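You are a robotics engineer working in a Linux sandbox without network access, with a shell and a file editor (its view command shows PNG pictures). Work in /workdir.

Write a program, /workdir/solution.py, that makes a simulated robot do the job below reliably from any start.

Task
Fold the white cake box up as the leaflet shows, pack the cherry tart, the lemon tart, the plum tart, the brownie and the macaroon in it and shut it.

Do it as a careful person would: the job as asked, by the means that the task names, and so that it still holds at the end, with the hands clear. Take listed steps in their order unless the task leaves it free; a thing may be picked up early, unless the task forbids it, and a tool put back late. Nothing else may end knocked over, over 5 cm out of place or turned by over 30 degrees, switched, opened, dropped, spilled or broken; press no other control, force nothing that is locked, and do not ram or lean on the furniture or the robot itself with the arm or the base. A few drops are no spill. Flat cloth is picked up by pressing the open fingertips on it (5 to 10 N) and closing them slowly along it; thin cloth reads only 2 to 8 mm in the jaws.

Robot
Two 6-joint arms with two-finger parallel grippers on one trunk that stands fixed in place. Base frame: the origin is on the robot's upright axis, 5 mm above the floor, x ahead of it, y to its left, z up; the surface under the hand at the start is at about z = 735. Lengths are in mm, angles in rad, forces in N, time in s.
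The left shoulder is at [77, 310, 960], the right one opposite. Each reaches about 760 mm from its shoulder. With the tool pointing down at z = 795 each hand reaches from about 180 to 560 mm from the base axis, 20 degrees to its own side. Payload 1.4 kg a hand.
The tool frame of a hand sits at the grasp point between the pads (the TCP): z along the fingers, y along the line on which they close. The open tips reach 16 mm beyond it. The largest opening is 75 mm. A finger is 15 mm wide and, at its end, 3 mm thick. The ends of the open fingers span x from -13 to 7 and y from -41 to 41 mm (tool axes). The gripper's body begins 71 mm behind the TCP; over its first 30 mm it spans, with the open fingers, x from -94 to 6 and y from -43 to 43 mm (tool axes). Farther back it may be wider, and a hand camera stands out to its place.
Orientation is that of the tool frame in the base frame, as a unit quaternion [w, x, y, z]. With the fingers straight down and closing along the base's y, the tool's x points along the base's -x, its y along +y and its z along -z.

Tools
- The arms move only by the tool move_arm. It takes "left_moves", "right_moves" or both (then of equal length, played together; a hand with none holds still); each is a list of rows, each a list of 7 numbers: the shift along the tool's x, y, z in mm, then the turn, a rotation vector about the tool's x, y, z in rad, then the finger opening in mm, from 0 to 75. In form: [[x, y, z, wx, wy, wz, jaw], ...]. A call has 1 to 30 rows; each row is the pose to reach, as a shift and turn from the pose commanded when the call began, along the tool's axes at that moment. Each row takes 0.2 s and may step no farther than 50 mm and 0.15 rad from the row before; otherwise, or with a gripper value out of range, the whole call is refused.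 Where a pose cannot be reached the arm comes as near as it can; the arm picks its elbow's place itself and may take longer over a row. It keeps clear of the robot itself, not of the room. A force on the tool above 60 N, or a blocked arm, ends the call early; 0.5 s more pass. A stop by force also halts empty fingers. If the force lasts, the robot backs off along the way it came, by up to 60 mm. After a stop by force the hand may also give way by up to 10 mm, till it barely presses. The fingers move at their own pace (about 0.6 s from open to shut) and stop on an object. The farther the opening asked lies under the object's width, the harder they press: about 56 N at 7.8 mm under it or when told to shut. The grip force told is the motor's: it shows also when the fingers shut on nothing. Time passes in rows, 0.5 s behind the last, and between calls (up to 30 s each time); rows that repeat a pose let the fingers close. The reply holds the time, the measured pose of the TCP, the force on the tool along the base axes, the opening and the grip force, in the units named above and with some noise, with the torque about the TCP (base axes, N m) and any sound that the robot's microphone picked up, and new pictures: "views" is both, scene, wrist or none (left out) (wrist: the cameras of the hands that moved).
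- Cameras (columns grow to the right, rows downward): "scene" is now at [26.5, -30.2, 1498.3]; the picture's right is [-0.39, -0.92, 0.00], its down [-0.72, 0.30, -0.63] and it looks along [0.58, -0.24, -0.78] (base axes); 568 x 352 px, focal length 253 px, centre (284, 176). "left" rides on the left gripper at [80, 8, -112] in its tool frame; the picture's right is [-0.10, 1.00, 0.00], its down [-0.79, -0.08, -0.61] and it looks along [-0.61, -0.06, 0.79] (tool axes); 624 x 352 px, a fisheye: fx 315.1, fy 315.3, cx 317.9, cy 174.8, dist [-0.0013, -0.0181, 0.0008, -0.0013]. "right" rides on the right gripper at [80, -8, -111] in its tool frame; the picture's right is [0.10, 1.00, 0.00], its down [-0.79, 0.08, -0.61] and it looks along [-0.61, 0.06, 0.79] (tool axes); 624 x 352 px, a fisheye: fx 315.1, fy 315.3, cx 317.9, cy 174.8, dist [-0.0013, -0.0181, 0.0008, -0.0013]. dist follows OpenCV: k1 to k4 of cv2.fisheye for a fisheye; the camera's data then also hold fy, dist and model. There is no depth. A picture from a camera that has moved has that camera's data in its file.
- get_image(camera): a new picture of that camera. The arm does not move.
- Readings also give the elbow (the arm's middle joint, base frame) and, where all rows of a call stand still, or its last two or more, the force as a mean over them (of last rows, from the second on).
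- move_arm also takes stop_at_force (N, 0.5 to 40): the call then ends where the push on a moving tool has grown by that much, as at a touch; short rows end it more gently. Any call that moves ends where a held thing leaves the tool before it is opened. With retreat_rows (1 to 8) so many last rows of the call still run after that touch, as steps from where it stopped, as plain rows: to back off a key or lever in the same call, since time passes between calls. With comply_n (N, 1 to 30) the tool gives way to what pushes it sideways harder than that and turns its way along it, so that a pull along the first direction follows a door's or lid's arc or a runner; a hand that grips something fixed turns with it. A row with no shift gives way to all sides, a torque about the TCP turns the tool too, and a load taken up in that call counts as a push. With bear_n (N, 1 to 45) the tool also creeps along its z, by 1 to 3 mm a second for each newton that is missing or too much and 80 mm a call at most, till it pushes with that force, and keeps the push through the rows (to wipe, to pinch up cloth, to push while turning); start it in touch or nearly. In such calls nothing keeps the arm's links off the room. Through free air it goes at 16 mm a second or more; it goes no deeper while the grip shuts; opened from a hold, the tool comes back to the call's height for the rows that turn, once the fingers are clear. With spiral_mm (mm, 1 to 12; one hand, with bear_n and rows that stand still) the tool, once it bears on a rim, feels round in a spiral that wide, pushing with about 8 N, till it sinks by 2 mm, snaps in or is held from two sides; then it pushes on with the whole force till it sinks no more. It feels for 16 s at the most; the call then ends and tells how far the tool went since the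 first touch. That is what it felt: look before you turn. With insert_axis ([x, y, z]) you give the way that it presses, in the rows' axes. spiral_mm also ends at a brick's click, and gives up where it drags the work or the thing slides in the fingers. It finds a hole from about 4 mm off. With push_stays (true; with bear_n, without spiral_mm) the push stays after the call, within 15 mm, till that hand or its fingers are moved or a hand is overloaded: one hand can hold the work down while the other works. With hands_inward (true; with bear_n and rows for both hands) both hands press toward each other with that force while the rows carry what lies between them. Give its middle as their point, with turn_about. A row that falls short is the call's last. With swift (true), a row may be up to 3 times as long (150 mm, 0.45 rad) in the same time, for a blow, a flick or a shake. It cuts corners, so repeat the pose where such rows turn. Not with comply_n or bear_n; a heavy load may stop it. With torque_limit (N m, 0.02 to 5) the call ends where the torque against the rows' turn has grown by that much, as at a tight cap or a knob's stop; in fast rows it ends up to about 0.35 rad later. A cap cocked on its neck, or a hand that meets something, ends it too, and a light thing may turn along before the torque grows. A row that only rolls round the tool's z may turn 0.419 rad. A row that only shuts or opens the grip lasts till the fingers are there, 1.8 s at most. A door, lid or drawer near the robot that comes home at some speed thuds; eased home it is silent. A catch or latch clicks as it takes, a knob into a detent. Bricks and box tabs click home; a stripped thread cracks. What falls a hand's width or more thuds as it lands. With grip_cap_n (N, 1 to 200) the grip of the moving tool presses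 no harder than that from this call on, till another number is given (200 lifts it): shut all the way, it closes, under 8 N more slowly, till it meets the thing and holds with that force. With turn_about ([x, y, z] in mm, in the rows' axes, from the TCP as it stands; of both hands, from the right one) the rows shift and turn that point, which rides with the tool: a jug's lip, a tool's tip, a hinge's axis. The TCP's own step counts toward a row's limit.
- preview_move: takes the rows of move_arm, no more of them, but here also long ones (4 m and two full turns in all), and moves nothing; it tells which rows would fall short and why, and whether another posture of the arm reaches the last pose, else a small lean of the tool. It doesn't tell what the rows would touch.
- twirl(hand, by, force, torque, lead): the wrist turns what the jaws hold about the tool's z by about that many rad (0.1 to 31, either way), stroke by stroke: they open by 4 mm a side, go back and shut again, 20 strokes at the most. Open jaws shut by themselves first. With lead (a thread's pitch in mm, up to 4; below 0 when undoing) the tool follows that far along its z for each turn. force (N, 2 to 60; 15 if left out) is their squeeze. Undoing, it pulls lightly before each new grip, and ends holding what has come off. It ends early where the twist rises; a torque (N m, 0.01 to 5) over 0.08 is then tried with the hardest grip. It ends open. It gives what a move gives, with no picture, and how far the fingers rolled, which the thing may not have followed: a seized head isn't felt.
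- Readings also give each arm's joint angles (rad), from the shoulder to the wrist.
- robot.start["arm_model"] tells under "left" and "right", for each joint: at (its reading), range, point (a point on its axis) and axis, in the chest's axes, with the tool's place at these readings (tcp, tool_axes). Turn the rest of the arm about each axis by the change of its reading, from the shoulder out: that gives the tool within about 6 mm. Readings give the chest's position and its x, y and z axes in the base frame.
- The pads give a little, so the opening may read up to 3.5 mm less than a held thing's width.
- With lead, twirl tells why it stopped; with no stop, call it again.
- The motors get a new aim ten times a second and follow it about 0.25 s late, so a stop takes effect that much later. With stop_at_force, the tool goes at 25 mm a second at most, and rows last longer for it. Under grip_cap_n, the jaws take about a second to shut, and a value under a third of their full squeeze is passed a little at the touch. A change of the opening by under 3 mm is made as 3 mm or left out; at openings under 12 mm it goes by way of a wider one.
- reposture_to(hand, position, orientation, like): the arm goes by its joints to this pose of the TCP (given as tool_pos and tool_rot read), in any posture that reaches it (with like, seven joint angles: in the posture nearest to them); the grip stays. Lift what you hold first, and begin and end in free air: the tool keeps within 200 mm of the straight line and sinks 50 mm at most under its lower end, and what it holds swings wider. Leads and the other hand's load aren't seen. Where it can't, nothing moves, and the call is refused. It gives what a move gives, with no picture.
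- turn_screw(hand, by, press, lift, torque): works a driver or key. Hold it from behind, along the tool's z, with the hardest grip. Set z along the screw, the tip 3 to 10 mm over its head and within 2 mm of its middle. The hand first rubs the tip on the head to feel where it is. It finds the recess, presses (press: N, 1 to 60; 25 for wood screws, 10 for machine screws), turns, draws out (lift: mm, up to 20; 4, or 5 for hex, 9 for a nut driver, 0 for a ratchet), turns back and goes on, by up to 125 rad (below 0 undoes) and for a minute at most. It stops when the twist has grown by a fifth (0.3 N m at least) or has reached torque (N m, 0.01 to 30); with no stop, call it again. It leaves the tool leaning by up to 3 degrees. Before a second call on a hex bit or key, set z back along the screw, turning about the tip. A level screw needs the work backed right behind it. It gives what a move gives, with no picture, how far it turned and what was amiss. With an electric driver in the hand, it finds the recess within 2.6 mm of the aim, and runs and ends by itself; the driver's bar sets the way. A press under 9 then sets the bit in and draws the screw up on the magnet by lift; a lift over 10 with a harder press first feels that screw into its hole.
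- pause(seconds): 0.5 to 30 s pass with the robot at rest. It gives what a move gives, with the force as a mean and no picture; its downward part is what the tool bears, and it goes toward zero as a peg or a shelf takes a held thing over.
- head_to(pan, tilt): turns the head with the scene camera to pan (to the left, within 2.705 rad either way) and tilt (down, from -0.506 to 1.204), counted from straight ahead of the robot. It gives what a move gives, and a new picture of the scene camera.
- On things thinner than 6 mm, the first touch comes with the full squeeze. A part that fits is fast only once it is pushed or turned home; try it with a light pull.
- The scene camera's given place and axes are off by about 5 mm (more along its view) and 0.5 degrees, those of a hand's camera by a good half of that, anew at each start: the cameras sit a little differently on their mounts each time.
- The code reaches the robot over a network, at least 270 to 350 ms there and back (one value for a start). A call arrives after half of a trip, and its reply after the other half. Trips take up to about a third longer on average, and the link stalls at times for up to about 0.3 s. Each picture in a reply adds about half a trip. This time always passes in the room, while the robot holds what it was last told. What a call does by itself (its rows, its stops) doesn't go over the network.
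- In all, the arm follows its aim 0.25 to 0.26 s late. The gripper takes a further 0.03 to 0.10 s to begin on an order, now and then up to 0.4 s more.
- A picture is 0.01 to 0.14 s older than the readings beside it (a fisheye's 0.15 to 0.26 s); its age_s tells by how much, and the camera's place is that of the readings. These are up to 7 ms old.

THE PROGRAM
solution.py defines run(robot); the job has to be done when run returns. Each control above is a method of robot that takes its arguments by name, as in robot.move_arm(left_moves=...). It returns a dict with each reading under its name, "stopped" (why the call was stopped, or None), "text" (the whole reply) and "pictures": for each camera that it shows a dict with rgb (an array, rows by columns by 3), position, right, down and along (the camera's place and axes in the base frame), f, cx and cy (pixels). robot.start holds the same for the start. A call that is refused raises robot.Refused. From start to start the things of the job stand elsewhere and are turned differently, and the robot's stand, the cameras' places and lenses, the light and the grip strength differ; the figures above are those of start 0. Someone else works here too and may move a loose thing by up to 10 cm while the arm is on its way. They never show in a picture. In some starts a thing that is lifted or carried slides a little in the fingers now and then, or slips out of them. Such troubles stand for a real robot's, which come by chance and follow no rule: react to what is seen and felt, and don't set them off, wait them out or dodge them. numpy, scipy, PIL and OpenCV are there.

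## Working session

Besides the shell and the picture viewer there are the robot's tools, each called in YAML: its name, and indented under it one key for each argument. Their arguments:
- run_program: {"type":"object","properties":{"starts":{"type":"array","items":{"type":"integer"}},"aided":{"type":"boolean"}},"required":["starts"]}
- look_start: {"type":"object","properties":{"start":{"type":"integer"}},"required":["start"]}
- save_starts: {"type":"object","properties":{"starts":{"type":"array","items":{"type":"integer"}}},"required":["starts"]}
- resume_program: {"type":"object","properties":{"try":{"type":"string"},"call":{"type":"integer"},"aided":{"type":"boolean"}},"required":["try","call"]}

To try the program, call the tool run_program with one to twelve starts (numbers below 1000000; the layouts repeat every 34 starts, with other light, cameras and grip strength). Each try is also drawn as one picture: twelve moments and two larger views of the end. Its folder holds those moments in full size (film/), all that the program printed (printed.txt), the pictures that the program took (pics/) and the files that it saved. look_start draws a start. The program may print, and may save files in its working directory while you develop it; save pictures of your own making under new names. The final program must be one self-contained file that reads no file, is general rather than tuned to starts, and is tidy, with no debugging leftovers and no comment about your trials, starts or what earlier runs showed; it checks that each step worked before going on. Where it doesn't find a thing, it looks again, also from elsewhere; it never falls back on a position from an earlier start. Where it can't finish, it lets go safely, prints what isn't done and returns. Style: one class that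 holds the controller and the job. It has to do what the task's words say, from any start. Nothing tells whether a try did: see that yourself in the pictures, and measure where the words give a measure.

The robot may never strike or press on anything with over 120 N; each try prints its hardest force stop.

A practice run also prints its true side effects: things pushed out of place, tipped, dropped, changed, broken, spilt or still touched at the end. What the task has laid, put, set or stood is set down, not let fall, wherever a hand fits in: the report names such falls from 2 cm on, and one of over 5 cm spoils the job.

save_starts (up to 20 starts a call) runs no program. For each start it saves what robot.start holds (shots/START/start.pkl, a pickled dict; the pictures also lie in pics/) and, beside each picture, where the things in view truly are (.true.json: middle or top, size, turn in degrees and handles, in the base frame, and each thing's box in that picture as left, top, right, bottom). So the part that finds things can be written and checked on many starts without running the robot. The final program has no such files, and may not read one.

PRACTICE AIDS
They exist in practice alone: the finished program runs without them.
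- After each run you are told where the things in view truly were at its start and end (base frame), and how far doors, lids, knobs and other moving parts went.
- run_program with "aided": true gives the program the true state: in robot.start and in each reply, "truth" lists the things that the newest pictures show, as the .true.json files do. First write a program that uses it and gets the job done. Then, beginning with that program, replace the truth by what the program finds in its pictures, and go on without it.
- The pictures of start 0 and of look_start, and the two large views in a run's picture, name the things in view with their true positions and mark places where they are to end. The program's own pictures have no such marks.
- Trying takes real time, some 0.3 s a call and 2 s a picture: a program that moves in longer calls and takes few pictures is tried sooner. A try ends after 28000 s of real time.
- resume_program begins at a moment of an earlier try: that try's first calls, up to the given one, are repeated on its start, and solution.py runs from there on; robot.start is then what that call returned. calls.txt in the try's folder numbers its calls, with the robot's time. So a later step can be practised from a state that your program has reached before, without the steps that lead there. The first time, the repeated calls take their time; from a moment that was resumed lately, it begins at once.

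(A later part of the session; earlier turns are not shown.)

View /tmp/a.png

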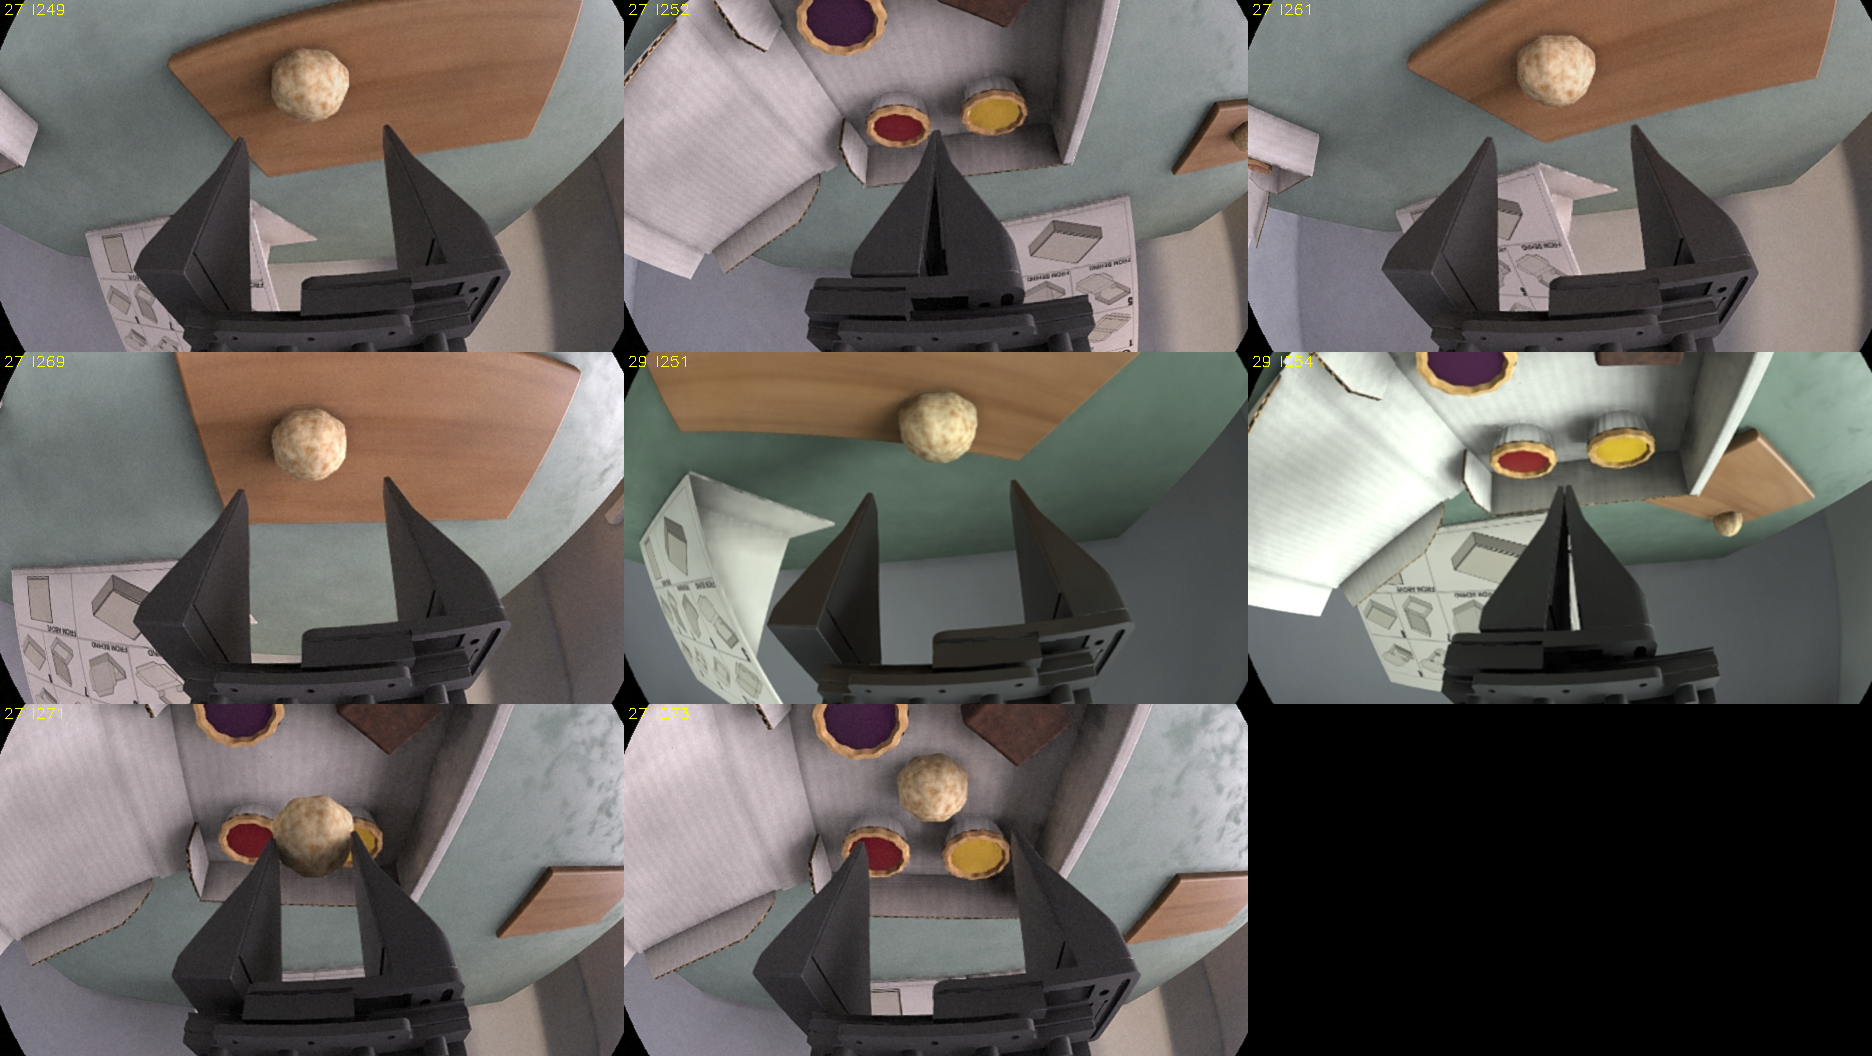

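```bash
cd /workdir; ls dev/e_*; grep -l 'grip=2\b\|dent' dev/*.py dev/*.md 2>/dev/null; cat > dev/e_dent.py <<'P'
def exp(s):
    hand,start,end=s.take('brownie')
    at=partial(s.gripping,start)
    def say(t): s.say(t,s.reading[hand+'_gripper_width'],s.reading[hand+'_grasp_force'])
    say('take')
    for cap in (2.5,1,1.5,2.5,5,20,2.5):
        s.move(**{hand:[at(0,56)]},hold=5,grip=cap)
        s.move(**{hand:[at(0,0)]},hold=4,grip=cap); say(f'cap {cap}')
        for i in range(3):
            s.move(**{hand:[at(0,0)]},hold=1); say('')
    r=s.move(**{hand:[at(0,56)]*6+[at(50,70)]},hold=2,views='wrist')
    s.say(s.truth['brownie'])
P
dev/mk.sh dev/e_dent.py runs/120_start29 241
```

```text
dev/e_ear.py
dev/e_l0.py
dev/e_l1.py
dev/e_part.py
dev/e_roll.py
dev/e_x.py
dev/exp_shut.py
dev/lib.py
dev/p6_pack.py
```

resume_program:
  try: "120_start29"
  call: 241
  aided: true

```text
start 29: the program ran to its end; ended at 1032 s after 39 calls; force stops 0; side effects: brownie broken; picture: runs/121_start29/film.png
truly, at the start (base frame, mm): white cake box middle [478.0, -219.0, 743.0], turned 169.0 degrees; cherry tart middle [523.0, 82.0, 765.0], turned -128.0 degrees; white cake box inside top [478.0, -220.0, 745.0], turned 169.0 degrees; lemon tart middle [573.0, 145.0, 765.0], turned -91.0 degrees; plum tart middle [623.0, 207.0, 765.0], turned -54.0 degrees; brownie middle [604.0, 63.0, 766.0], turned -120.0 degrees; macaroon middle [660.0, 134.0, 766.0], turned -128.0 degrees; white cake box right front ear middle [383.0, -90.0, 743.0], turned to 0.0 degrees (shut 90.0, open 0.0); white cake box right side middle [363.0, -197.0, 743.0], turned to 0.0 degrees (shut 90.0, open 0.0); white cake box right back ear middle [344.0, -302.0,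 743.0], turned to 0.0 degrees (shut 90.0, open 0.0); white cake box front wall middle [498.0, -113.0, 743.0], turned to -0.0 degrees (shut 90.0, open 0.0); white cake box wall top middle [502.0, -90.0, 743.0], turned to -0.0 degrees (shut 90.0, open 0.0); white cake box inner wall middle [507.0, -67.0, 743.0], turned to 0.0 degrees (shut 90.0, open 0.0); white cake box back wall middle [458.0, -324.0, 743.0], turned to -0.0 degrees (shut 90.0, open 0.0); white cake box right lid wing middle [333.0, -407.0, 743.0], turned to 0.0 degrees (shut 90.0, open 0.0); white cake box left front ear middle [613.0, -133.0, 743.0], turned to 0.0 degrees (shut 90.0, open 0.0)
truly, at the end (base frame, mm): white cake box middle [419.0, -72.0, 743.0], turned -175.0 degrees; cherry tart middle [474.0, -107.0, 756.0], turned -130.0 degrees; white cake box inside top [419.0, -73.0, 745.0], turned -175.0 degrees; lemon tart middle [468.0, -39.0, 756.0], turned -152.0 degrees; plum tart middle [376.0, -115.0, 756.0], turned -68.0 degrees; brownie middle [607.0, 64.0, 766.0], turned -120.0 degrees; macaroon middle [660.0, 134.0, 766.0], turned -128.0 degrees; cooling board middle [602.0, 122.0, 748.0], turned -38.0 degrees; white cake box left side middle [515.0, -62.0, 764.0], turned to 89.0 degrees (shut 90.0, open 0.0); white cake box wall top middle [411.0, 12.0, 784.0], turned to 90.0 degrees (shut 90.0, open 0.0); white cake box front wall middle [410.0, 15.0, 764.0], turned to 89.3 degrees (shut 90.0, open 0.0); white cake box inner wall middle [411.0, 8.0, 764.0], turned to 89.1 degrees (shut 90.0, open 0.0); white cake box left back ear middle [500.0, -148.0, 764.0], turned to 88.4 degrees (shut 90.0, open 0.0); white cake box lid flap middle [444.0, -339.0, 859.0], turned to 46.1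 degrees (shut 90.0, open 0.0); white cake box right lid wing middle [344.0, -268.0, 819.0], turned to 85.6 degrees (shut 90.0, open 0.0); white cake box back wall middle [429.0, -176.0, 754.0], turned to 29.7 degrees (shut 90.0, open 0.0)
truly, parts that move: white cake box right front ear turns from 90 (shut) to 0 (open) degrees: 0 at the start, -16.6 to 146.2 on the way, 89.5 at the end; white cake box right side turns from 90 (shut) to 0 (open) degrees: 0 at the start, 0 to 141.9 on the way, 89.1 at the end; white cake box right back ear turns from 90 (shut) to 0 (open) degrees: 0 at the start, -16.6 to 172 on the way, 88.4 at the end; white cake box front wall turns from 90 (shut) to 0 (open) degrees: -0 at the start, -0.1 to 91 on the way, 89.3 at the end; white cake box wall top turns from 90 (shut) to 0 (open) degrees: -0 at the start, -0.1 to 128.2 on the way, 90 at the end; white cake box inner wall turns from 90 (shut) to 0 (open) degrees: 0 at the start, -1.2 to 109.5 on the way, 89.1 at the end; white cake box back wall turns from 90 (shut) to 0 (open) degrees: -0 at the start, -1.7 to 76.9 on the way, 29.7 at the end; white cake box right lid wing turns from 90 (shut) to 0 (open) degrees: 0 at the start, 0 to 154 on the way, 85.6 at the end
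```

```bash
cd /workdir; cat runs/121_start29/notes.txt | cut -c1-330 | paste -sd' ' | sed 's/  */ /g; s/ [0-9]* cap/\ncap/g'
```

```text
242 brownie at [607. 55.] err [ 3. -8. -9. -1.] tilt 0 243 brownie at [608. 55.] err [ 4. -8. -10. -1.] tilt 0 244 take 35.4 8.9
cap 2.5 35.6 2.6 247 35.4 1.9 248 35.4 2.5 249 35.4 1.9
cap 1 38.6 1.2 252 34.6 2.7 253 34.6 2.6 254 34.6 2.9
cap 1.5 37.7 1.0 257 34.2 2.9 258 34.2 2.6 259 34.2 2.9
cap 2.5 36.5 5.7 262 35.8 1.7 263 35.8 1.8 264 35.8 2.2
cap 5 35.0 3.9 267 32.6 4.6 268 32.6 5.1 269 32.6 4.9
cap 20 32.5 5.5 272 25.2 14.0 273 19.9 14.6 274 17.8 15.0
cap 2.5 34.5 0.1 277 22.8 2.7 278 22.8 2.3 279 22.9 3.3 280 {'name': 'brownie', 'centre': [607.0, 64.0, 766.0], 'size': [40.0, 40.0, 24.0], 'yaw': -120.0, 'tilt': 0, 'foot_top_z': [754.0, 778.0]} 280 END t 1031 cpu 2
```

```bash
cd /workdir; dev/mk.sh; cat > /tmp/t.py <<'P'
import sys; sys.path.insert(0,'/workdir/dev')
from ov import *
from itertools import product
L=load(runs('120_start23')[0]); s,r,e=at(L,220); s.failures=0
x0=s.x.copy(); pts=s.obstacles(box=False); np.set_printoptions(precision=2)
for place in [(440,-150,172),(445,-125,201)]:
    p=np.array([place[0],place[1],np.radians(place[2])]); s.x=x0.copy(); s.x[S.PLACE]=p
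    options = [(wing, S.Stance('right', flip, 9 * side, flip * side * backward)) for backward in (33,) for wing, side in (('wingR', 1), ('wingL', -1)) for flip in (1, -1)]
    for o in options:
        take,swing,leave=s.raise_ways(*o); print(place,S.short(o))
        for w in [take[0],swing[0],swing[9],swing[12]]:
            q=s.solve('right',w.pose,leeway=9); print('   ',q,round(s.ease('right',w)),round(s.clearance('right',w,pts,S.PARKED['left'])))
P
python3 /tmp/t.py
```

```text
(440, -150, 172) (wingR r+1/9/33)
    [-0.37  0.26  2.24  0.84  1.02 -1.85] 52 60
    [-0.37  0.41  2.3   0.63  1.02 -1.85] 52 60
    [ 0.44  0.4   1.99  1.03  1.91 -0.96] 66 60
    [ 0.69  0.92  1.46  1.58  2.14 -0.52] -1000 60
(440, -150, 172) (wingR r-1/9/-33)
    [-0.62  0.51  2.14  0.84  1.08  1.01] 68 60
    [-0.62  0.67  2.15  0.66  1.08  1.01] 68 60
    [0.2  0.18 2.12 1.04 1.96 1.93] 29 60
    [0.58 0.64 1.65 1.62 2.21 2.53] -1000 -1000
(440, -150, 172) (wingL r+1/-9/-33)
    [-0.44  1.03  1.15  1.21  1.03  1.21] 68 60
    [-0.44  1.13  1.17  1.09  1.03  1.21] 68 60
    [0.06 0.83 1.13 1.32 1.98 1.78] 55 60
    None -1000 -1000
(440, -150, 172) (wingL r-1/-9/33)
    [-0.28  0.86  1.27  1.16  1.01 -1.74] 68 60
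    [-0.28  0.94  1.33  1.01  1.01 -1.74] 68 60
    [ 0.23  1.01  0.95  1.39  1.95 -1.18] 33 60
    None -1000 -1000
(445, -125, 201) (wingR r+1/9/33)
    [-0.26  0.76  1.46  1.34  1.12 -2.29] -1000 -1000
    [-0.26  0.85  1.52  1.19  1.12 -2.29] -1000 -1000
    [ 0.36  0.39  2.01  0.8   1.98 -1.59] 65 60
    [ 0.69  0.69  1.84  1.07  2.42 -1.07] 65 60
(445, -125, 201) (wingR r-1/9/-33)
    [-0.4   1.05  1.13  1.44  1.18  0.71] 21 60
    [-0.4   1.15  1.15  1.32  1.18  0.71] 56 60
    [0.12 0.33 1.93 0.84 1.97 1.29] 61 60
    [0.54 0.44 1.89 1.09 2.47 1.84] 55 60
(445, -125, 201) (wingL r+1/-9/-33)
    None -1000 -1000
    None -1000 -1000
    [0.2  1.25 0.33 1.55 1.98 1.39] -1000 60
    None -1000 -1000
(445, -125, 201) (wingL r-1/-9/33)
    None -1000 -1000
    None -1000 -1000
    [ 0.36  1.16  0.64  1.39  1.98 -1.58] 12 60
    None -1000 -1000
```

```bash
cd /workdir; python3 - <<'P'
p='dev/p4_fold.py'; s=open(p).read()
s=s.replace("""                   for backward in (33, 24) for wing, side in (('wingR', 1), ('wingL', -1)) for flip in (1, -1)]
        least, option = self.roomiest(options, room)""","""                   for backward in (33, 24, 43) for wing, side in (('wingR', 1), ('wingL', -1)) for flip in (1, -1)]
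        least, option = self.roomiest([(wing, stance) for wing, stance in options if stance.pitch > -35], room)""")
s=s.replace("""        target, enough = FOLDS[name.rstrip('RL')]""","""        target, wanted, enough = FOLDS[name.rstrip('RL')]""")
s=s.replace("""            if before >= enough or misses > 4:""","""            if before >= (enough if misses else wanted) or misses > 4:""")
open(p,'w').write(s)
p='dev/p0_head.py'; s=open(p).read()
s=s.replace("""# For each kind of flap the angle to bend it to, and the angle at which it has to rest afterwards.
FOLDS = {'side': (163, 77), 'top': (135, 52), 'front': (84, 26), 'wing': (158, 80), 'flap': (112, 48)}""",
"""# For each kind of flap the angle to bend it to, the angle at which it should rest afterwards, and the least that will do.
FOLDS = {'side': (163, 77, 75), 'top': (135, 52, 52), 'front': (84, 26, 26), 'wing': (165, 87, 83), 'flap': (112, 48, 48)}""")
s=s.replace("""# For each pastry its width, its body and the part of it that shows its own colour.
Pastry = namedtuple('Pastry', 'width body face')
TART = Pastry(46, turned""","""# For each pastry its width, the height at which to grip it, its body and the part of it that shows its own colour.
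Pastry = namedtuple('Pastry', 'width waist body face')
TART = Pastry(46, 10, turned""")
s=s.replace("Pastry(40, *","Pastry(40, 11, *").replace("Pastry(42, *","Pastry(42, 6, *")
s=s.replace("""# How a hand holds a pastry: the place of its foot, the way the fingers point, how far they lean and fall short of its middle.
Grasp = namedtuple('Grasp', 'x y z heading pitch short')""","""# How a hand holds a pastry: the place of its foot, the way the fingers point, how far they lean and fall short of its middle,
# and the height at which they grip it.
Grasp = namedtuple('Grasp', 'x y z heading pitch short waist')""")
open(p,'w').write(s)
p='dev/p6_pack.py'; s=open(p).read()
s=s.replace("11 + grasp.pitch / 12","grasp.waist + grasp.pitch / 12")
s=s.replace("def grasps(hand, place, pitch, short, step):","def grasps(hand, place, step, manner):")
s=s.replace("natural + turn, pitch, short) for","natural + turn, *manner) for")
s=s.replace("""            hand, (pitch, short) = option
            least, start = self.roomiest(self.grasps(hand, place, pitch, short, 90 if kind == 'brownie' else 15),""","""            hand, (pitch, short) = option
            manner = pitch, short, PASTRIES[kind].waist
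            least, start = self.roomiest(self.grasps(hand, place, 90 if kind == 'brownie' else 15, manner),""")
s=s.replace("min(pitch, 48), short, 15), end_room)","15, (min(pitch, 48), *manner[1:])), end_room)")
open(p,'w').write(s)
P
dev/mk.sh; cat > /tmp/t.py <<'P'
import sys; sys.path.insert(0,'/workdir/dev')
from ov import *
from itertools import product
L=load(runs('120_start23')[0]); s,r,e=at(L,220); s.failures=0
x0=s.x.copy()
for x in (400,430,460,490):
  for y in (-75,-150,-200):
    out=[]
    for yaw in range(153,215,8):
        s.x=x0.copy(); s.x[S.PLACE]=x,y,np.radians(yaw); out.append(f'{max(-9,s.raise_stances()[0]):3.0f}/{max(-9,s.shut_stances()[0]):2.0f}')
    print(x,y,*out)
P
python3 /tmp/t.py
```

```text
400 -75  -8/-1  -7/-9  -9/ 1  -5/ 2  -7/ 1  -4/ 4  -9/-2  11/-9
400 -150  -7/-9  -9/ 5  -9/14  -1/16  -2/20  -9/-9  19/-9  20/-9
400 -200  -9/-6  -4/-2  -9/19  -9/28  -9/-0  12/-9  15/-9  10/-9
430 -75  -9/-9  -1/-9  -9/-1  -9/ 1  -1/ 1  -1/ 1  -9/-9   8/-9
430 -150  -6/-9  -9/10  -1/15  -1/16  -1/18  -4/-9  16/-9  11/-9
430 -200  -6/ 3  -1/20  -1/24  -1/27  -9/-9  -1/-9  -1/-9  -9/-9
460 -75  -9/-9  -9/ 0  -9/ 1  -9/ 2  -1/ 1  -1/-1  -1/-9  -1/-9
460 -150  -6/-9  -9/14  -1/13  -3/16  -1/15  -1/-9   7/-9  -9/-9
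460 -200  -9/-6  -1/-9  -3/14  -1/25  -1/-9  -1/-9  -4/-9  -9/-9
490 -75  -9/-5  -9/ 1  -9/-1  -8/ 1  -9/ 1  -0/ 1  -1/-9  -9/-9
490 -150  -5/-9  -9/ 8  -9/13  -1/14  -9/11  -1/-9  -2/-9  -9/-9
490 -200  -9/-2  -9/-1  -4/-9  -7/-2  -1/-9  -1/-9  -9/-9  -9/-9
```

```bash
cd /workdir; cat > /tmp/t.py <<'P'
import sys; sys.path.insert(0,'/workdir/dev')
from ov import *
from itertools import product
L=load(runs('120_start23')[0]); s,r,e=at(L,220); s.failures=0
x0=s.x.copy(); pts=s.obstacles(box=False); np.set_printoptions(precision=2)
for place in [(430,-150,172),(430,-150,185),(415,-75,185),(445,-125,177),(430,-150,201)]:
    p=np.array([place[0],place[1],np.radians(place[2])]); s.x=x0.copy(); s.x[S.PLACE]=p; print(place)
    options = [(wing, S.Stance('right', flip, al * side, flip * side * backward)) for backward in (24,33,43,52) for al in (9,35) for wing, side in (('wingR', 1), ('wingL', -1)) for flip in (1, -1)]
    for o in options:
        take,swing,leave=s.raise_ways(*o); rr=s.room('right',[take[0],*swing[::6],leave[-1]],pts)
        if rr>0 and o[1].pitch>-35:
            out=[]
            for v in (25,10):
                best=max((min(s.room('left',[s.holding(h,0,S.PRESS)],pts,swing[12]),s.ease('left',s.holding(h,65))+9),h) for h in [S.Hold('left',u,v,hd,pi) for u in (0,-30,-45,30) for hd in (-90,-60,-120,-75,-45) for pi in (30,38,45)])
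                out.append(f'{best[0]:.0f} {S.short(best[1][1:])}')
            print('   ',S.short(o),round(rr),out)
P
python3 /tmp/t.py
```

```text
(430, -150, 172)
    (wingR r+1/35/33) 0 ['-56 (30 25 -45 38)', '-59 (30 10 -45 38)']
    (wingR r+1/35/43) 30 ['-64 (30 25 -45 30)', '-50 (-45 10 -90 45)']
(430, -150, 185)
    (wingR r+1/9/24) 8 ['-53 (30 25 -45 45)', '-47 (-45 10 -90 38)']
    (wingR r+1/35/24) 26 ['-36 (-45 25 -90 45)', '-27 (-45 10 -90 38)']
(415, -75, 185)
    (wingR r+1/35/43) 31 ['-31 (-45 25 -120 45)', '-20 (-45 10 -120 45)']
(445, -125, 177)
    (wingR r+1/9/43) 1 ['-40 (-45 25 -90 45)', '-35 (-45 10 -90 45)']
    (wingR r+1/35/43) 33 ['-53 (-45 25 -90 45)', '-47 (-45 10 -90 45)']
(430, -150, 201)
    (wingR r-1/9/-24) 21 ['9 (-45 25 -90 38)', '10 (-45 10 -90 30)']
    (wingR r-1/35/-24) 17 ['9 (-45 25 -90 38)', '6 (-45 10 -75 45)']
    (wingR r-1/9/-33) 16 ['15 (-45 25 -75 45)', '17 (-45 10 -75 30)']
    (wingR r-1/35/-33) 44 ['15 (-45 25 -75 45)', '15 (-45 10 -75 38)']
```

```bash
cd /workdir; python3 - <<'P'
p='dev/p4_fold.py'; s=open(p).read()
a=s.index("        options = [(wing, Stance('right', flip, 9 * side"); b=s.index("        return least, (chosen.get(option), option)")
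s=s[:a]+"""        options = [(wing, Stance('right', -side, along * side, -backward))
                   for backward, along in product((33, 24), (9, 30)) for wing, side in (('wingR', 1), ('wingL', -1))]
        least, option = self.roomiest(options, room)
"""+s[b:]
s=s.replace("for heading in (-90, -60, -120)]","for heading in (-90, -75, -60, -120)]")
open(p,'w').write(s)
p='dev/p5_plan.py'; s=open(p).read()
s=s.replace("""    def best_place(self, steps):
        \"\"\"A free place for the box at which the most steps can be done; None if the first can be done nowhere.\"\"\"""","""    def best_place(self, steps, margin=8):
        \"\"\"A free place for the box at which the most steps can be done; None if the first can be done nowhere.

        The floor keeps a margin to the table's edge, or juts out a little if it has to.
        \"\"\"""")
s=s.replace("floor[i] > 8]]","floor[i] > margin]]")
s=s.replace("""                best = (merit, place)
        return best[1]
""","""                best = (merit, place)
        return best[1] if best[0] or margin < 0 else self.best_place(steps, -35)
""")
open(p,'w').write(s)
P
dev/mk.sh; cat > /tmp/t.py <<'P'
import sys,time; sys.path.insert(0,'/workdir/dev')
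from ov import *
from itertools import product
L=load(runs('120_start23')[0]); s,r,e=at(L,220); s.failures=0
x0=s.x.copy(); t=time.time()
p=s.best_place(S.CakeBoxPacker.steps(s)[12:]); print(p*[1,1,57.3],s.footing(p[None]),time.time()-t)
for x in (340,370,400,430,460):
  for y in (0,-75,-150,-200):
    out=[]
    for yaw in range(161,230,8):
        s.x=x0.copy(); s.x[S.PLACE]=x,y,np.radians(yaw); out.append(f'{max(-9,s.raise_stances()[0]):3.0f}')
    print(x,y,*out)
P
python3 /tmp/t.py
```

```text
[ 445. -150.  201.] (array([30.1], dtype=float32), array([8.7], dtype=float32), array([8.], dtype=float32)) 2.5524814128875732
340 0  -4  -9  -9  -9  -9  -9  -9  -9  -5
340 -75  -8  -9  -9  -9  -9  -9  -9   6   6
340 -150  -9  -9  -9  -9  -7  -1  10   4   2
340 -200  -9  -9  -9  -1  -1  12   6   0  -3
370 0  -9  -9  -3  -9  -9  -9  -9  -3  -1
370 -75  -9  -2  -9  -9  -9  -5  12  17  16
370 -150  -9  -9  -9  -9   5  20  21  23   3
370 -200  -9  -9  -9  16  18  23  21  21  -9
400 0  -4  -9  -8  -9  -9  -9  -9  -2  -4
400 -75  -7  -9  -9  -9  -9  -9  11  13  -9
400 -150  -9  -9  -9  -9  -6  19  20  17  -9
400 -200  -9  -9  -9  -9  12  23  21  -9  -9
430 0  -7  -9  -9  -9  -9  -9  -0  -6  -9
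430 -75  -1  -9  -9  -9  -9  -9  10  10  -9
430 -150  -9  -9  -9  -8  -4  16  17  -9  -9
430 -200  -9  -9  -9  -9  -1  -1  -0  -9  -9
460 0  -3  -8  -9  -9  -9  -9  -3  -9  -9
460 -75  -9  -9  -9  -9  -9  -1  -1  -9  -9
460 -150  -9  -9  -3  -9  -1   7  -5  -9  -9
460 -200  -9  -9  -7  -1  -1  -1  -9  -9  -9
```

```bash
cd /workdir; python3 - <<'P'
p='dev/p7_shut.py'; s=open(p).read()
s=s.replace("""                  at((2, 2), force=(-2, -18))]
        return swing, [at((2, 2)), at((20, 30)), at((50, 90), 50), at((90, 130), 45)]""","""                  at((2, 2), force=(-2, -18)), at((2, 2), 50, (-2, -18))]
        return swing, [at((2, 2), 52), at((20, 30), 55), at((50, 90), 50), at((90, 130), 45)]""")
s=s.replace("self.before(front, (25, 130)),\n                    self.tucking(front, (-40, 185)),","self.before(front, (35, 130)),\n                    self.tucking(front, (-20, 165)),")
s=s.replace("""        self.move(left=[at((25, over[1])), at(over), at(self.on_flap(21)), at((-14, 112), (-.5, -.6)), at((-13, 85), (-2, -.8))], speed=60)""",
"""        down = [at(point, force) for point, force in (((-14, 112), (-.5, -.6)), ((-13, 85), (-2, -.8))) if point[1] < over[1] - 28]
        self.move(left=[at((35, over[1])), at(over), at(self.on_flap(21)), *down], speed=60)""")
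a=s.index("        self.move(right=swing, speed=60, hold=2)"); b=s.index("        self.loosen(back=(87, 2), lid=(95, 2)")
s=s[:a]+"""        try:
            self.move(right=swing, speed=60, hold=2)
            self.loosen(6, 2, back=(90, 2), lid=(58, 6))
            self.see(self.move(left=[at((10, 26)), at((38, 70)), at((35, 130))], speed=80, hold=2, views='both')); rep(self,'right','back','back','lid','flap')
            self.tuck(front)
        except Trouble:
            self.loosen(40, 8, back=(47, 6), lid=(SET * (self.angle('lid') - FLEX), 10), flap=(58, 8))
            self.move(left=[self.tucking(front, (45, 150))._replace(jaw=70.)], speed=80)
            self.move(right=swing[::-1], speed=60)
            raise
"""+s[b:]
a=s.index("        try:\n            if not level():")
s=s[:a]+"""        if not level():
            self.bring_down(*choice)
        self.park(*HANDS)
        view = self.views(self.call('get_image', camera='scene')['pictures'])[0]
        places = {kind: np.r_[apply(self.box(), [*points.mean(0)[:2], CARD]), 0] for kind, points in self.packed.items()}
        if not level() or sum(self.spot(view, kind, place[None])[0] > .17 for kind, place in places.items()) > 1:
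            self.loosen(back=(52, 8), lid=(48, 8), flap=(55, 10))
            raise Trouble('the lid does not stay down')
"""
open(p,'w').write(s)
P
dev/mk.sh; grep -n "def likely_states" -A32 dev/p3_survey.py; cat > /tmp/t.py <<'P'
import sys,time; sys.path.insert(0,'/workdir/dev')
from ov import *
for run,ns in (('120_start27',(280,284,287)),('120_start31',(288,290))):
    L=load(runs(run)[0])
    for n in ns:
        try: s,r,e=at(L,n,after=False)
        except KeyError: continue
        s.loosen(40,8,back=(47,6),lid=(27,10),flap=(58,8))
        try: q=S.CakeBoxPacker.see(s,r,'back','lid','flap'); q=q[0].sum()/q[1].sum()
        except S.Trouble: q=0
        print(run,n,f'{q:.2f}',*(f"{k} {s.angle(k):.0f}/{s.truth[k]['now']:.0f}" for k in ('back','lid','flap')),s.x[[0,1,5]]*[1,1,57.3],s.truth['white cake box']['centre'],s.truth['white cake box']['yaw'])
P
python3 /tmp/t.py
```

```text
31:    def likely_states(self, view, yaws):
32-        """For each yaw the state in which the box's outline best matches the scene's edges, the best first."""
33-        rgb, shown = self.from_above(view, GRID, self.x[2] + CARD)
34-        slope = -np.dstack(np.gradient(self.whiteness({'rgb': rgb}))) * shown[..., None]
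35-        slope = cv2.GaussianBlur(slope / np.maximum(np.linalg.norm(slope, axis=2, keepdims=True), .05), (0, 0), 1.)
36-        found = []
37-        for yaw in yaws:
38-            x = self.x.copy()
39-            x[5] = yaw
40-            eye, level = apply(inverse(self.box(x)), view[1]['position']), self.box(x)[:2, :3].T
41-            _, points, normals, _ = self.visible_rims(eye, x)
42-            points = eye + (points - eye) * (eye[2] - CARD) / (eye[2] - points[:, 2:])
43-            kernel = np.zeros((201, 201, 2), np.float32)
44-            np.add.at(kernel, tuple(np.clip(np.round(points @ level / CELL + 100), 0, 200).astype(int).T), normals @ level)
45-            match = sum(cv2.filter2D(slope[..., i], -1, kernel[..., i], borderType=cv2.BORDER_CONSTANT) for i in (0, 1))
46-            x[:2] = GRID.reshape(-1, 2)[match.argmax()]
47-            found.append((match.max() / len(points), x))
48-        return [x for _, x in sorted(found, key=lambda item: -item[0])]
49-
50-    def map_table(self, view):
51-        """Finds the table's top, the pastry board and whatever else stands on the table."""
52-        rgb, shown = self.from_above(view, GRID, self.x[2])
53-        blank = np.zeros(shown.shape, bool)
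54-        blank[tuple(np.clip(cells(self.box_points())[:, ::-1].round(), 0, np.array(blank.shape) - 1).astype(int).T)] = True
55-        blank = grown(blank, 3)
56-        tint = np.log(cv2.GaussianBlur(rgb, (0, 0), .8) + 6)
57-        red, green, blue = np.moveaxis(tint - np.median(tint[blank & shown], 0), 2, 0)
58-        greenness = green - .7 * red - .3 * blue
59-        greenness /= np.percentile(greenness[grown(blank, 8) & ~blank & shown], 65)
60-        bare = opened((greenness > .5) & shown, 2)
61-        bare &= largest_patch(grown(bare, 2) | blank)
62-        top = convex(bare)
63-        board = convex(largest_patch(opened((red - green > .15) & top, 2)))
120_start27 280 0.00 back 6/46 lid 48/19 flap 58/50 [429.6 -52.2 185.2] [426.0, 27.0, 751.0] -174.0
120_start27 284 0.00 back 104/42 lid 92/18 flap 88/50 [429.6 -52.2 185.2] [425.0, 31.0, 751.0] -175.0
120_start31 288 0.00 back 14/42 lid 96/21 flap 44/60 [416.2 -62.6 184.4] [420.0, 135.0, 733.0] -161.0
120_start31 290 0.00 back 10/37 lid 48/20 flap 58/60 [416.2 -62.6 184.4] [420.0, 135.0, 733.0] -161.0
```

```bash
cd /workdir; rm -f /tmp/*.png; cat > /tmp/t.py <<'P'
import sys,time; sys.path.insert(0,'/workdir/dev')
from ov import *
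ims=[]
for run,ns in (('120_start27',(280,284)),('120_start31',(288,290))):
    L=load(runs(run)[0])
    for n in ns:
        s,r,e=at(L,n,after=False)
        s.loosen(40,8,back=(47,6),lid=(27,10),flap=(58,8))
        views=s.views(r['pictures']); scene=[v for v in views if v[0]=='scene']
        st=s.likely_states(scene[0], s.x[5] + np.radians(np.arange(-45, 46, 3)))
        print(run,n,[x[[0,1,5]]*[1,1,57.3] for x in st[:5]],s.truth['white cake box']['centre'],s.truth['white cake box']['yaw'])
        x=s.x.copy(); x[:2]=s.truth['white cake box']['centre'][:2]; x[5]=np.radians(s.truth['white cake box']['yaw'])
        ims.append(s.overlay('scene',r['pictures']['scene'],x)[100:560,150:900])
sheet(ims,2,'/tmp/a.png',1,['']*4)
P
python3 /tmp/t.py
```

```text
120_start27 280 [array([324. ,  20. , 194.2]), array([328. ,  24. , 191.2]), array([320. ,  16. , 197.2]), array([868. , 124. , 146.2]), array([ 132. , -684. ,  143.2])] [426.0, 27.0, 751.0] -174.0
120_start27 284 [array([ 352. , -336. ,  140.2]), array([ 356. , -336. ,  143.2]), array([428. ,  28. , 179.2]), array([780. , 496. , 197.2]), array([420. ,  24. , 182.2])] [425.0, 31.0, 751.0] -175.0
120_start31 288 [array([ 344. , -364. ,  190.4]), array([ 344. , -364. ,  187.4]), array([ 340. , -360. ,  193.4]), array([ 500. , -692. ,  196.4]), array([ 344. , -396. ,  139.4])] [420.0, 135.0, 733.0] -161.0
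120_start31 290 [array([ 340. , -364. ,  190.4]), array([ 324. , -364. ,  193.4]), array([ 320. , -368. ,  187.4]), array([ 500. , -692. ,  196.4]), array([ 728. , -676. ,  139.4])] [420.0, 135.0, 733.0] -161.0
```

View /tmp/a.png

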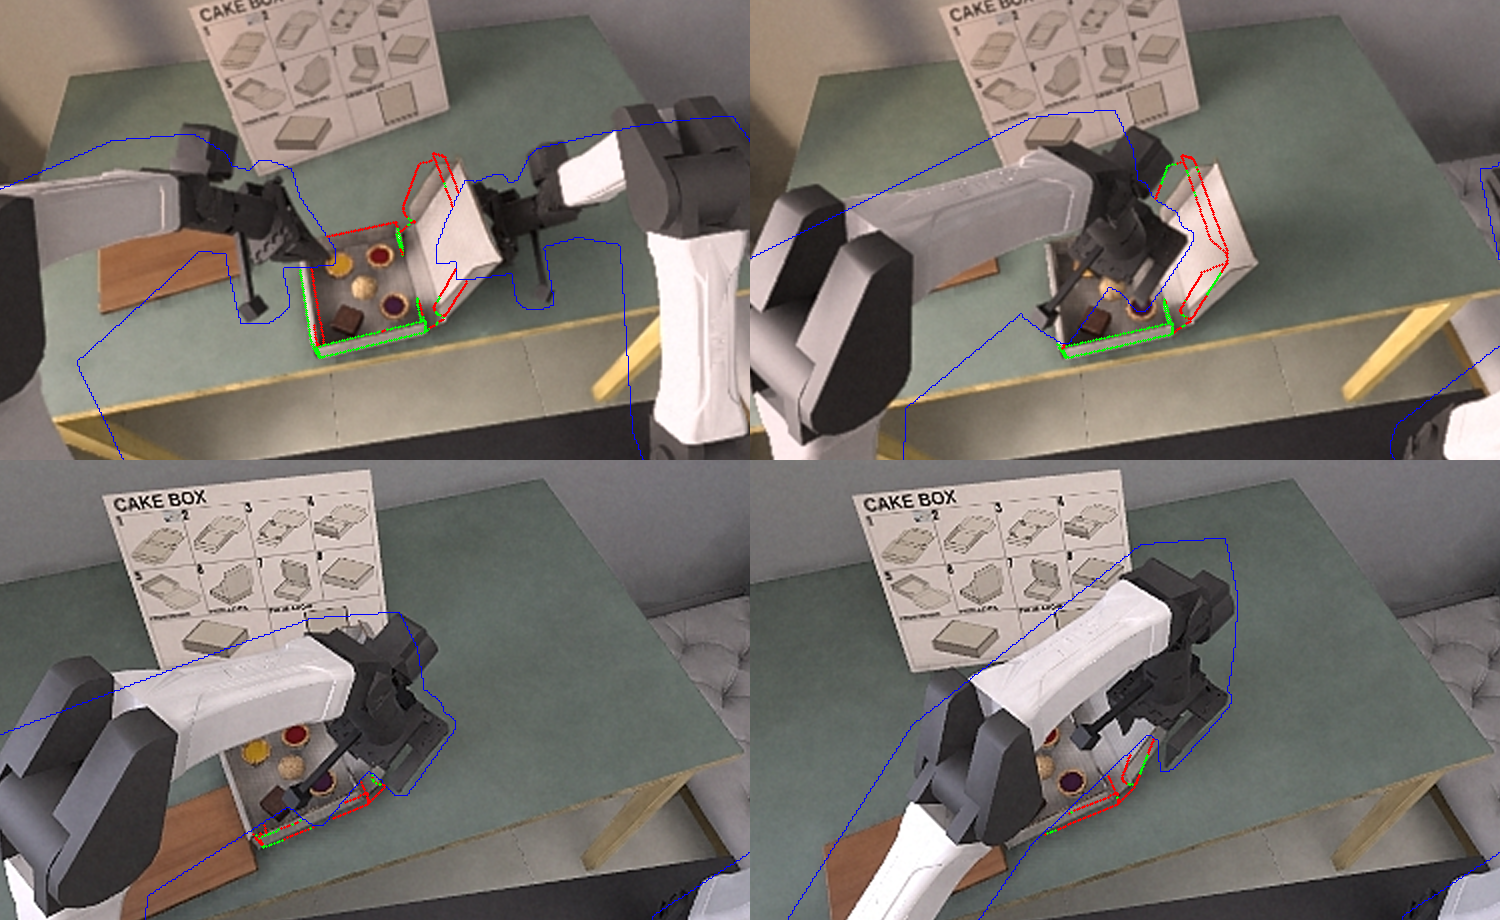

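```bash
cd /workdir; sed -n '1,30p;64,140p' dev/p3_survey.py
```

```text
    def calibrate(self, hand):
        """Learns a hand's true pose from two looks at the box, before that hand first works."""
        if hand in self.calibrated:
            return
        found, brightest = False, self.robot.start['pictures'][hand]['rgb']
        spot = min(apply(self.box(), [[0, -110, 0], [0, 0, 0]]), key=lambda point: np.linalg.norm(point - PARKED[hand].pose[:3, 3]))
        looks = [(205, (0, 40, -40, 80, -80)), (260, (70, -70, 40, -40, 0)), (190, (-30, 30, 0)), (200, (30, 60, -60, 0))]
        for count, (distance, rolls) in enumerate(looks):
            if found and count > 1:
                break
            vantage = self.vantage(hand, spot, distance, rolls)
            self.park(OTHER[hand])
            reply = self.travel(hand, vantage, 75., hold=2, views='both')
            brightest = np.maximum(brightest, reply['pictures'][hand]['rgb'])
            found = found or self.find_fingertips(hand, {**reply['pictures'][hand], 'rgb': brightest})
            self.see(reply)
            self.learn_white(self.views({hand: reply['pictures'][hand]})[0])
        self.calibrated.add(hand)

    # ------------------------------------------------------------------ the table and what is on it

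    def from_above(self, view, places, height):
        """A picture's colours at places on a level plane, and which of the places it shows."""
        name, picture, _, mask = view
        local = apply(inverse(self.camera(name, picture)), np.dstack([places, np.full(places.shape[:2], height)]))
        pixels = project(picture, local)
        shown = np.all((pixels > 1) & (pixels < np.array(mask.shape[::-1]) - 2), -1) & (unit(local)[..., 2] > .5)
        return sample(picture['rgb'].astype(np.float32), pixels), shown & (sample(mask, pixels) == 0)

        if not board.any():
            raise Trouble('the pastry board is not to be seen')
        doubtful = shown & ~blank & ~grown(board, 3) & (GRID[..., 0] < self.x[0])
        top &= beyond_edge(top * np.where(doubtful, np.clip(greenness - .65, -.25, .25), .05))
        standing = opened(top & shown & ~bare & ~blank & ~grown(board, 3), 6)
        self.board, self.table, self.free = board, depth(top), depth(~board & ~standing & (GRID[..., 0] > 130))
        foot = GRID[standing & grown(~standing, 1) & (GRID[..., 0] < 850)][::4]
        leaning_back = [[*place + .35 * z * unit(place), self.x[2] + z] for place in foot for z in range(10, 280, 30)]
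        self.scenery = {'standing': np.reshape(leaning_back, (-1, 3)),
                        'board': np.insert(GRID[::3, ::3][board[::3, ::3]], 2, self.x[2] + 36, 1)}

    def survey(self):
        """Parks the arms, finds the flat blank and maps the table, turning the head if need be."""
        self.move(speed=250, **{hand: [Way(self.forward(hand, q)[0], 75.) for q in np.linspace(
            self.joints(hand), self.solve(hand, PARKED[hand].pose), 12)] for hand in HANDS})
        for pan in (-.15, -.5, .25, -.15):
            self.park(*HANDS)
            views = self.views(self.call('head_to', pan=pan, tilt=1.)['pictures'])
            self.loosen(100, 45)
            x, P, tally = self.fit(views, self.likely_states(views[0], np.radians(np.arange(0, 360, 3)))[0], (12, 9, 6, 6))
            if self.sound(tally):
                self.x, self.P = x, P
                with suppress(Trouble):
                    return self.take_stock(views[0])
        raise Trouble('the flat box and the pastries are not to be seen')

    def take_stock(self, view):
        """Maps the table and finds the pastries; the map is made anew once a hand has seen how high the table is."""
        self.map_table(view)
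        self.calibrate('right')
        self.map_table(view)
        self.learn_white(view)
        self.find_pastries(view)
        with suppress(Trouble):
            self.calibrate('left')
```

```bash
cd /workdir; python3 - <<'P'
p='dev/p3_survey.py'; s=open(p).read()
s=s.replace("""    def likely_states(self, view, yaws):
        \"\"\"For each yaw the state in which the box's outline best matches the scene's edges, the best first.\"\"\"""","""    def likely_states(self, view, yaws, reach=np.inf, skip=()):
        \"\"\"For each yaw the state within reach in which the box's outline best matches the scene's edges, the best first.\"\"\"
        possible = (self.table > 20) & (np.linalg.norm(GRID - self.x[:2], axis=2) < reach)""")
s=s.replace("""            _, points, normals, _ = self.visible_rims(eye, x)
""","""            index, points, normals, _ = self.visible_rims(eye, x)
            normals[np.isin(index, skip)] /= 3
""")
s=s.replace("GRID.reshape(-1, 2)[match.argmax()]\n            found.append((match.max()","GRID[possible][match[possible].argmax()]\n            found.append((match[possible].max()")
open(p,'w').write(s)
p='dev/p2_see.py'; s=open(p).read()
s=s.replace("np.radians(np.arange(-45, 46, 3)))[:2]:","np.radians(np.arange(-45, 46, 3)), 260, skip)[:3]:")
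s=s.replace("""        guesses = [{}] + [{name: angle} for name in changed[1:] for angle in GUESSES.get(name, ())]
""","""        expected = {name: (self.angle(name), 8) for name in changed}
        guesses = [{}] + [{name: angle} for name in changed[1:] for angle in GUESSES.get(name, ())]
""")
s=s.replace("""else .45):
            raise Trouble('the box does not look""","""else .45):
            self.loosen(**expected)
            raise Trouble('the box does not look""")
open(p,'w').write(s)
p='dev/p8_job.py'; s=open(p).read()
s=s.replace("""        \"\"\"Finds how the box is after a failure, from one hand after the other.\"\"\"
""","""        \"\"\"Finds how the box is after a failure: from the head while no arm hides it, then from one hand after the other.\"\"\"
        with suppress(Trouble):
            self.see(self.call('get_image', camera='scene'), *creases)
""")
open(p,'w').write(s)
P
grep -n "possible" dev/p3_survey.py; dev/part.sh 120_27 273 'shut the lid' 'shut the lid'
```

```text
33:        possible = (self.table > 20) & (np.linalg.norm(GRID - self.x[:2], axis=2) < reach)
48:            x[:2] = GRID[possible][match[possible].argmax()]
49:            found.append((match[possible].max() / len(points), x))
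```

resume_program:
  try: "120_start27"
  call: 273
  aided: true

```text
start 27: the program ran to its end; ended at 1224 s after 17 calls; force stops 0; side effects: none; picture: runs/122_start27/film.png
truly, at the start (base frame, mm): white cake box middle [490.0, 3.0, 751.0], turned -142.0 degrees; cherry tart middle [563.0, 430.0, 773.0], turned 101.0 degrees; white cake box inside top [491.0, 2.0, 753.0], turned -142.0 degrees; lemon tart middle [577.0, 351.0, 773.0], turned 138.0 degrees; plum tart middle [591.0, 273.0, 773.0], turned 175.0 degrees; brownie middle [496.0, 381.0, 774.0], turned 109.0 degrees; macaroon middle [512.0, 293.0, 774.0], turned 101.0 degrees; white cake box right front ear middle [331.0, 16.0, 751.0], turned to -0.0 degrees (shut 90.0, open 0.0); white cake box right side middle [398.0, -69.0, 751.0], turned to -0.0 degrees (shut 90.0, open 0.0); white cake box wall top middle [409.0, 106.0, 751.0], turned to 0.0 degrees (shut 90.0, open 0.0); white cake box inner wall middle [395.0, 125.0, 751.0], turned to 0.0 degrees (shut 90.0, open 0.0); white cake box front wall middle [424.0, 87.0, 751.0], turned to -0.1 degrees (shut 90.0, open 0.0); white cake box right back ear middle [464.0, -153.0, 751.0], turned to 0.0 degrees (shut 90.0, open 0.0); cooling board middle [541.0, 344.0, 756.0], turned -169.0 degrees; white cake box left front ear middle [515.0, 161.0, 751.0], turned to -0.0 degrees (shut 90.0, open 0.0); white cake box back wall middle [556.0, -81.0, 751.0], turned to -0.0 degrees (shut 90.0, open 0.0)
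truly, at the end (base frame, mm): white cake box middle [434.0, -53.0, 751.0], turned -176.0 degrees; white cake box inside top [434.0, -55.0, 753.0], turned -176.0 degrees; cooling board middle [541.0, 344.0, 756.0], turned -169.0 degrees; white cake box right back ear middle [366.0, -141.0, 772.0], turned to 89.3 degrees (shut 90.0, open 0.0); white cake box back wall middle [440.0, -141.0, 772.0], turned to 87.1 degrees (shut 90.0, open 0.0)
truly, parts that move: white cake box right front ear turns from 90 (shut) to 0 (open) degrees: -0 at the start, -19.5 to 147.7 on the way, 89.5 at the end; white cake box right side turns from 90 (shut) to 0 (open) degrees: -0 at the start, -0 to 143 on the way, 89.5 at the end; white cake box wall top turns from 90 (shut) to 0 (open) degrees: 0 at the start, 0 to 127.9 on the way, 90.4 at the end; white cake box inner wall turns from 90 (shut) to 0 (open) degrees: 0 at the start, -1.3 to 108.1 on the way, 88.6 at the end; white cake box front wall turns from 90 (shut) to 0 (open) degrees: -0.1 at the start, -0.1 to 93.5 on the way, 89.3 at the end; white cake box right back ear turns from 90 (shut) to 0 (open) degrees: 0 at the start, -19.4 to 172 on the way, 89.3 at the end; white cake box left front ear turns from 90 (shut) to 0 (open) degrees: -0 at the start, -16.8 to 146.3 on the way, 89.5 at the end; white cake box back wall turns from 90 (shut) to 0 (open) degrees: -0 at the start, -1.4 to 91 on the way, 87.1 at the end
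```

```bash
cd /workdir; cut -c1-170 runs/122_start27/notes.txt; dev/part.sh 120_19 27 'the other side' 'the other side'
```

```text
273 SHUT THE LID (l+1/0/8 r-1/0/12) room 42 cpu 0
275   see 0.61  
280   see 0.78 moved [-0.1 11.3 -1.6]  ERR bearR 89/97 ERR bearL 90/97
280 [[-25, 57], [24, -1]] -50 F [-1.  7. 20.] w 74.3 g 0.0 [91, 54, 50] [433.0, -41.0, 751.0] 0 
281 [[-52, 106], [-19, 87]] -29 F [ 2. -1.  2.] w 36.0 g 0.1 [91, 68, 67] [435.0, -55.0, 751.0] 0 
282   see 0.60 moved [  4.1 -24.9  -1. ]  ERR lid 78/73 ERR flap 80/68
282 [[-34, 93], [0, 74]] -30 F [-4.  3.  1.] w 36.0 g 0.1 [90, 73, 68] [437.0, -64.0, 751.0] 0 
283   see 0.73   ERR flap 96/103
283 [[-50, 85], [-16, 67]] -29 F [2. 4. 2.] w 36.4 g 1.7 [85, 78, 103] [437.0, -64.0, 751.0] 0 
284 [[-47, 64], [-13, 45]] -28 F [3. 3. 3.] w 36.5 g 2.1 [86, 86, 102] [437.0, -64.0, 751.0] 0 
285 [[-41, 38], [30, 27]] -8 F [-0.  1.  9.] w 69.8 g 0.2 [87, 95, 84] [432.0, -51.0, 751.0] 0 
286 [[-46, 80], [25, 68]] -10 F [ 3. -3. -2.] w 69.8 g 0.1 [87, 95, 84] [434.0, -53.0, 751.0] 0 
287   see 0.87 back=87 lid=95 moved [-4.6 14.   1.3]  ERR box[-4.7 -0.1 -3.8] -0.1 t0 ERR sideL 95/90
290 END t 1224 cpu 16
```

resume_program:
  try: "120_start19"
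  call: 27
  aided: true

```text
start 19: the program ran to its end; ended at 223 s after 31 calls; force stops 0; side effects: none; picture: runs/123_start19/film.png
truly, at the start (base frame, mm): white cake box middle [480.0, -255.0, 745.0], turned 159.0 degrees; cherry tart middle [415.0, 105.0, 767.0], turned -130.0 degrees; white cake box inside top [479.0, -257.0, 747.0], turned 159.0 degrees; lemon tart middle [467.0, 166.0, 767.0], turned -93.0 degrees; plum tart middle [520.0, 226.0, 767.0], turned -56.0 degrees; brownie middle [495.0, 84.0, 768.0], turned -122.0 degrees; macaroon middle [554.0, 152.0, 768.0], turned -130.0 degrees; white cake box right front ear middle [410.0, -111.0, 745.0], turned to 0.0 degrees (shut 90.0, open 0.0); white cake box right side middle [371.0, -213.0, 745.0], turned to 0.0 degrees (shut 90.0, open 0.0); cooling board middle [496.0, 142.0, 750.0], turned -40.0 degrees; white cake box right back ear middle [332.0, -312.0, 745.0], turned to 0.0 degrees (shut 90.0, open 0.0); white cake box front wall middle [519.0, -155.0, 745.0], turned to -0.0 degrees (shut 90.0, open 0.0); white cake box wall top middle [528.0, -133.0, 745.0], turned to -0.0 degrees (shut 90.0, open 0.0); white cake box inner wall middle [536.0, -111.0, 745.0], turned to 0.0 degrees (shut 90.0, open 0.0); white cake box back wall middle [441.0, -355.0, 745.0], turned to -0.0 degrees (shut 90.0, open 0.0); white cake box right lid wing middle [303.0, -414.0, 745.0], turned to 0.0 degrees (shut 90.0, open 0.0)
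truly, at the end (base frame, mm): white cake box middle [373.0, -236.0, 745.0], turned 153.0 degrees; cherry tart middle [415.0, 105.0, 767.0], turned -130.0 degrees; white cake box inside top [372.0, -238.0, 747.0], turned 153.0 degrees; lemon tart middle [467.0, 166.0, 767.0], turned -93.0 degrees; plum tart middle [520.0, 226.0, 767.0], turned -56.0 degrees; brownie middle [495.0, 84.0, 768.0], turned -122.0 degrees; macaroon middle [554.0, 152.0, 768.0], turned -130.0 degrees; white cake box left side middle [462.0, -281.0, 766.0], turned to 82.5 degrees (shut 90.0, open 0.0); white cake box left back ear middle [414.0, -376.0, 766.0], turned to -0.7 degrees (shut 90.0, open 0.0); white cake box back wall middle [325.0, -332.0, 746.0], turned to 0.0 degrees (shut 90.0, open 0.0); white cake box left front ear middle [511.0, -184.0, 766.0], turned to -0.8 degrees (shut 90.0, open 0.0); white cake box left lid wing middle [373.0, -474.0, 746.0], turned to 0.0 degrees (shut 90.0, open 0.0); white cake box front wall middle [422.0, -140.0, 746.0], turned to 0.1 degrees (shut 90.0, open 0.0); white cake box lid middle [278.0, -423.0, 746.0], turned to -0.0 degrees (shut 90.0, open 0.0); white cake box right side middle [283.0, -191.0, 766.0], turned to 78.5 degrees (shut 90.0, open 0.0); white cake box wall top middle [432.0, -119.0, 746.0], turned to 0.0 degrees (shut 90.0, open 0.0)
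truly, parts that move: white cake box right front ear turns from 90 (shut) to 0 (open) degrees: 0 at the start, -22.3 to 0 on the way, -4.9 at the end; white cake box right side turns from 90 (shut) to 0 (open) degrees: 0 at the start, 0 to 144.3 on the way, 78.5 at the end; white cake box right back ear turns from 90 (shut) to 0 (open) degrees: 0 at the start, -22.2 to 0 on the way, -4.9 at the end; white cake box front wall turns from 90 (shut) to 0 (open) degrees: -0 at the start, -0 to 0.3 on the way, 0.1 at the end; white cake box wall top turns from 90 (shut) to 0 (open) degrees: -0 at the start, -0 to -0 on the way, 0 at the end; white cake box inner wall turns from 90 (shut) to 0 (open) degrees: 0 at the start, 0 to 0 on the way, 0 at the end; white cake box back wall turns from 90 (shut) to 0 (open) degrees: -0 at the start, -0 to 0.1 on the way, 0 at the end; white cake box right lid wing turns from 90 (shut) to 0 (open) degrees: 0 at the start, 0 to 0 on the way, 0 at the end
```

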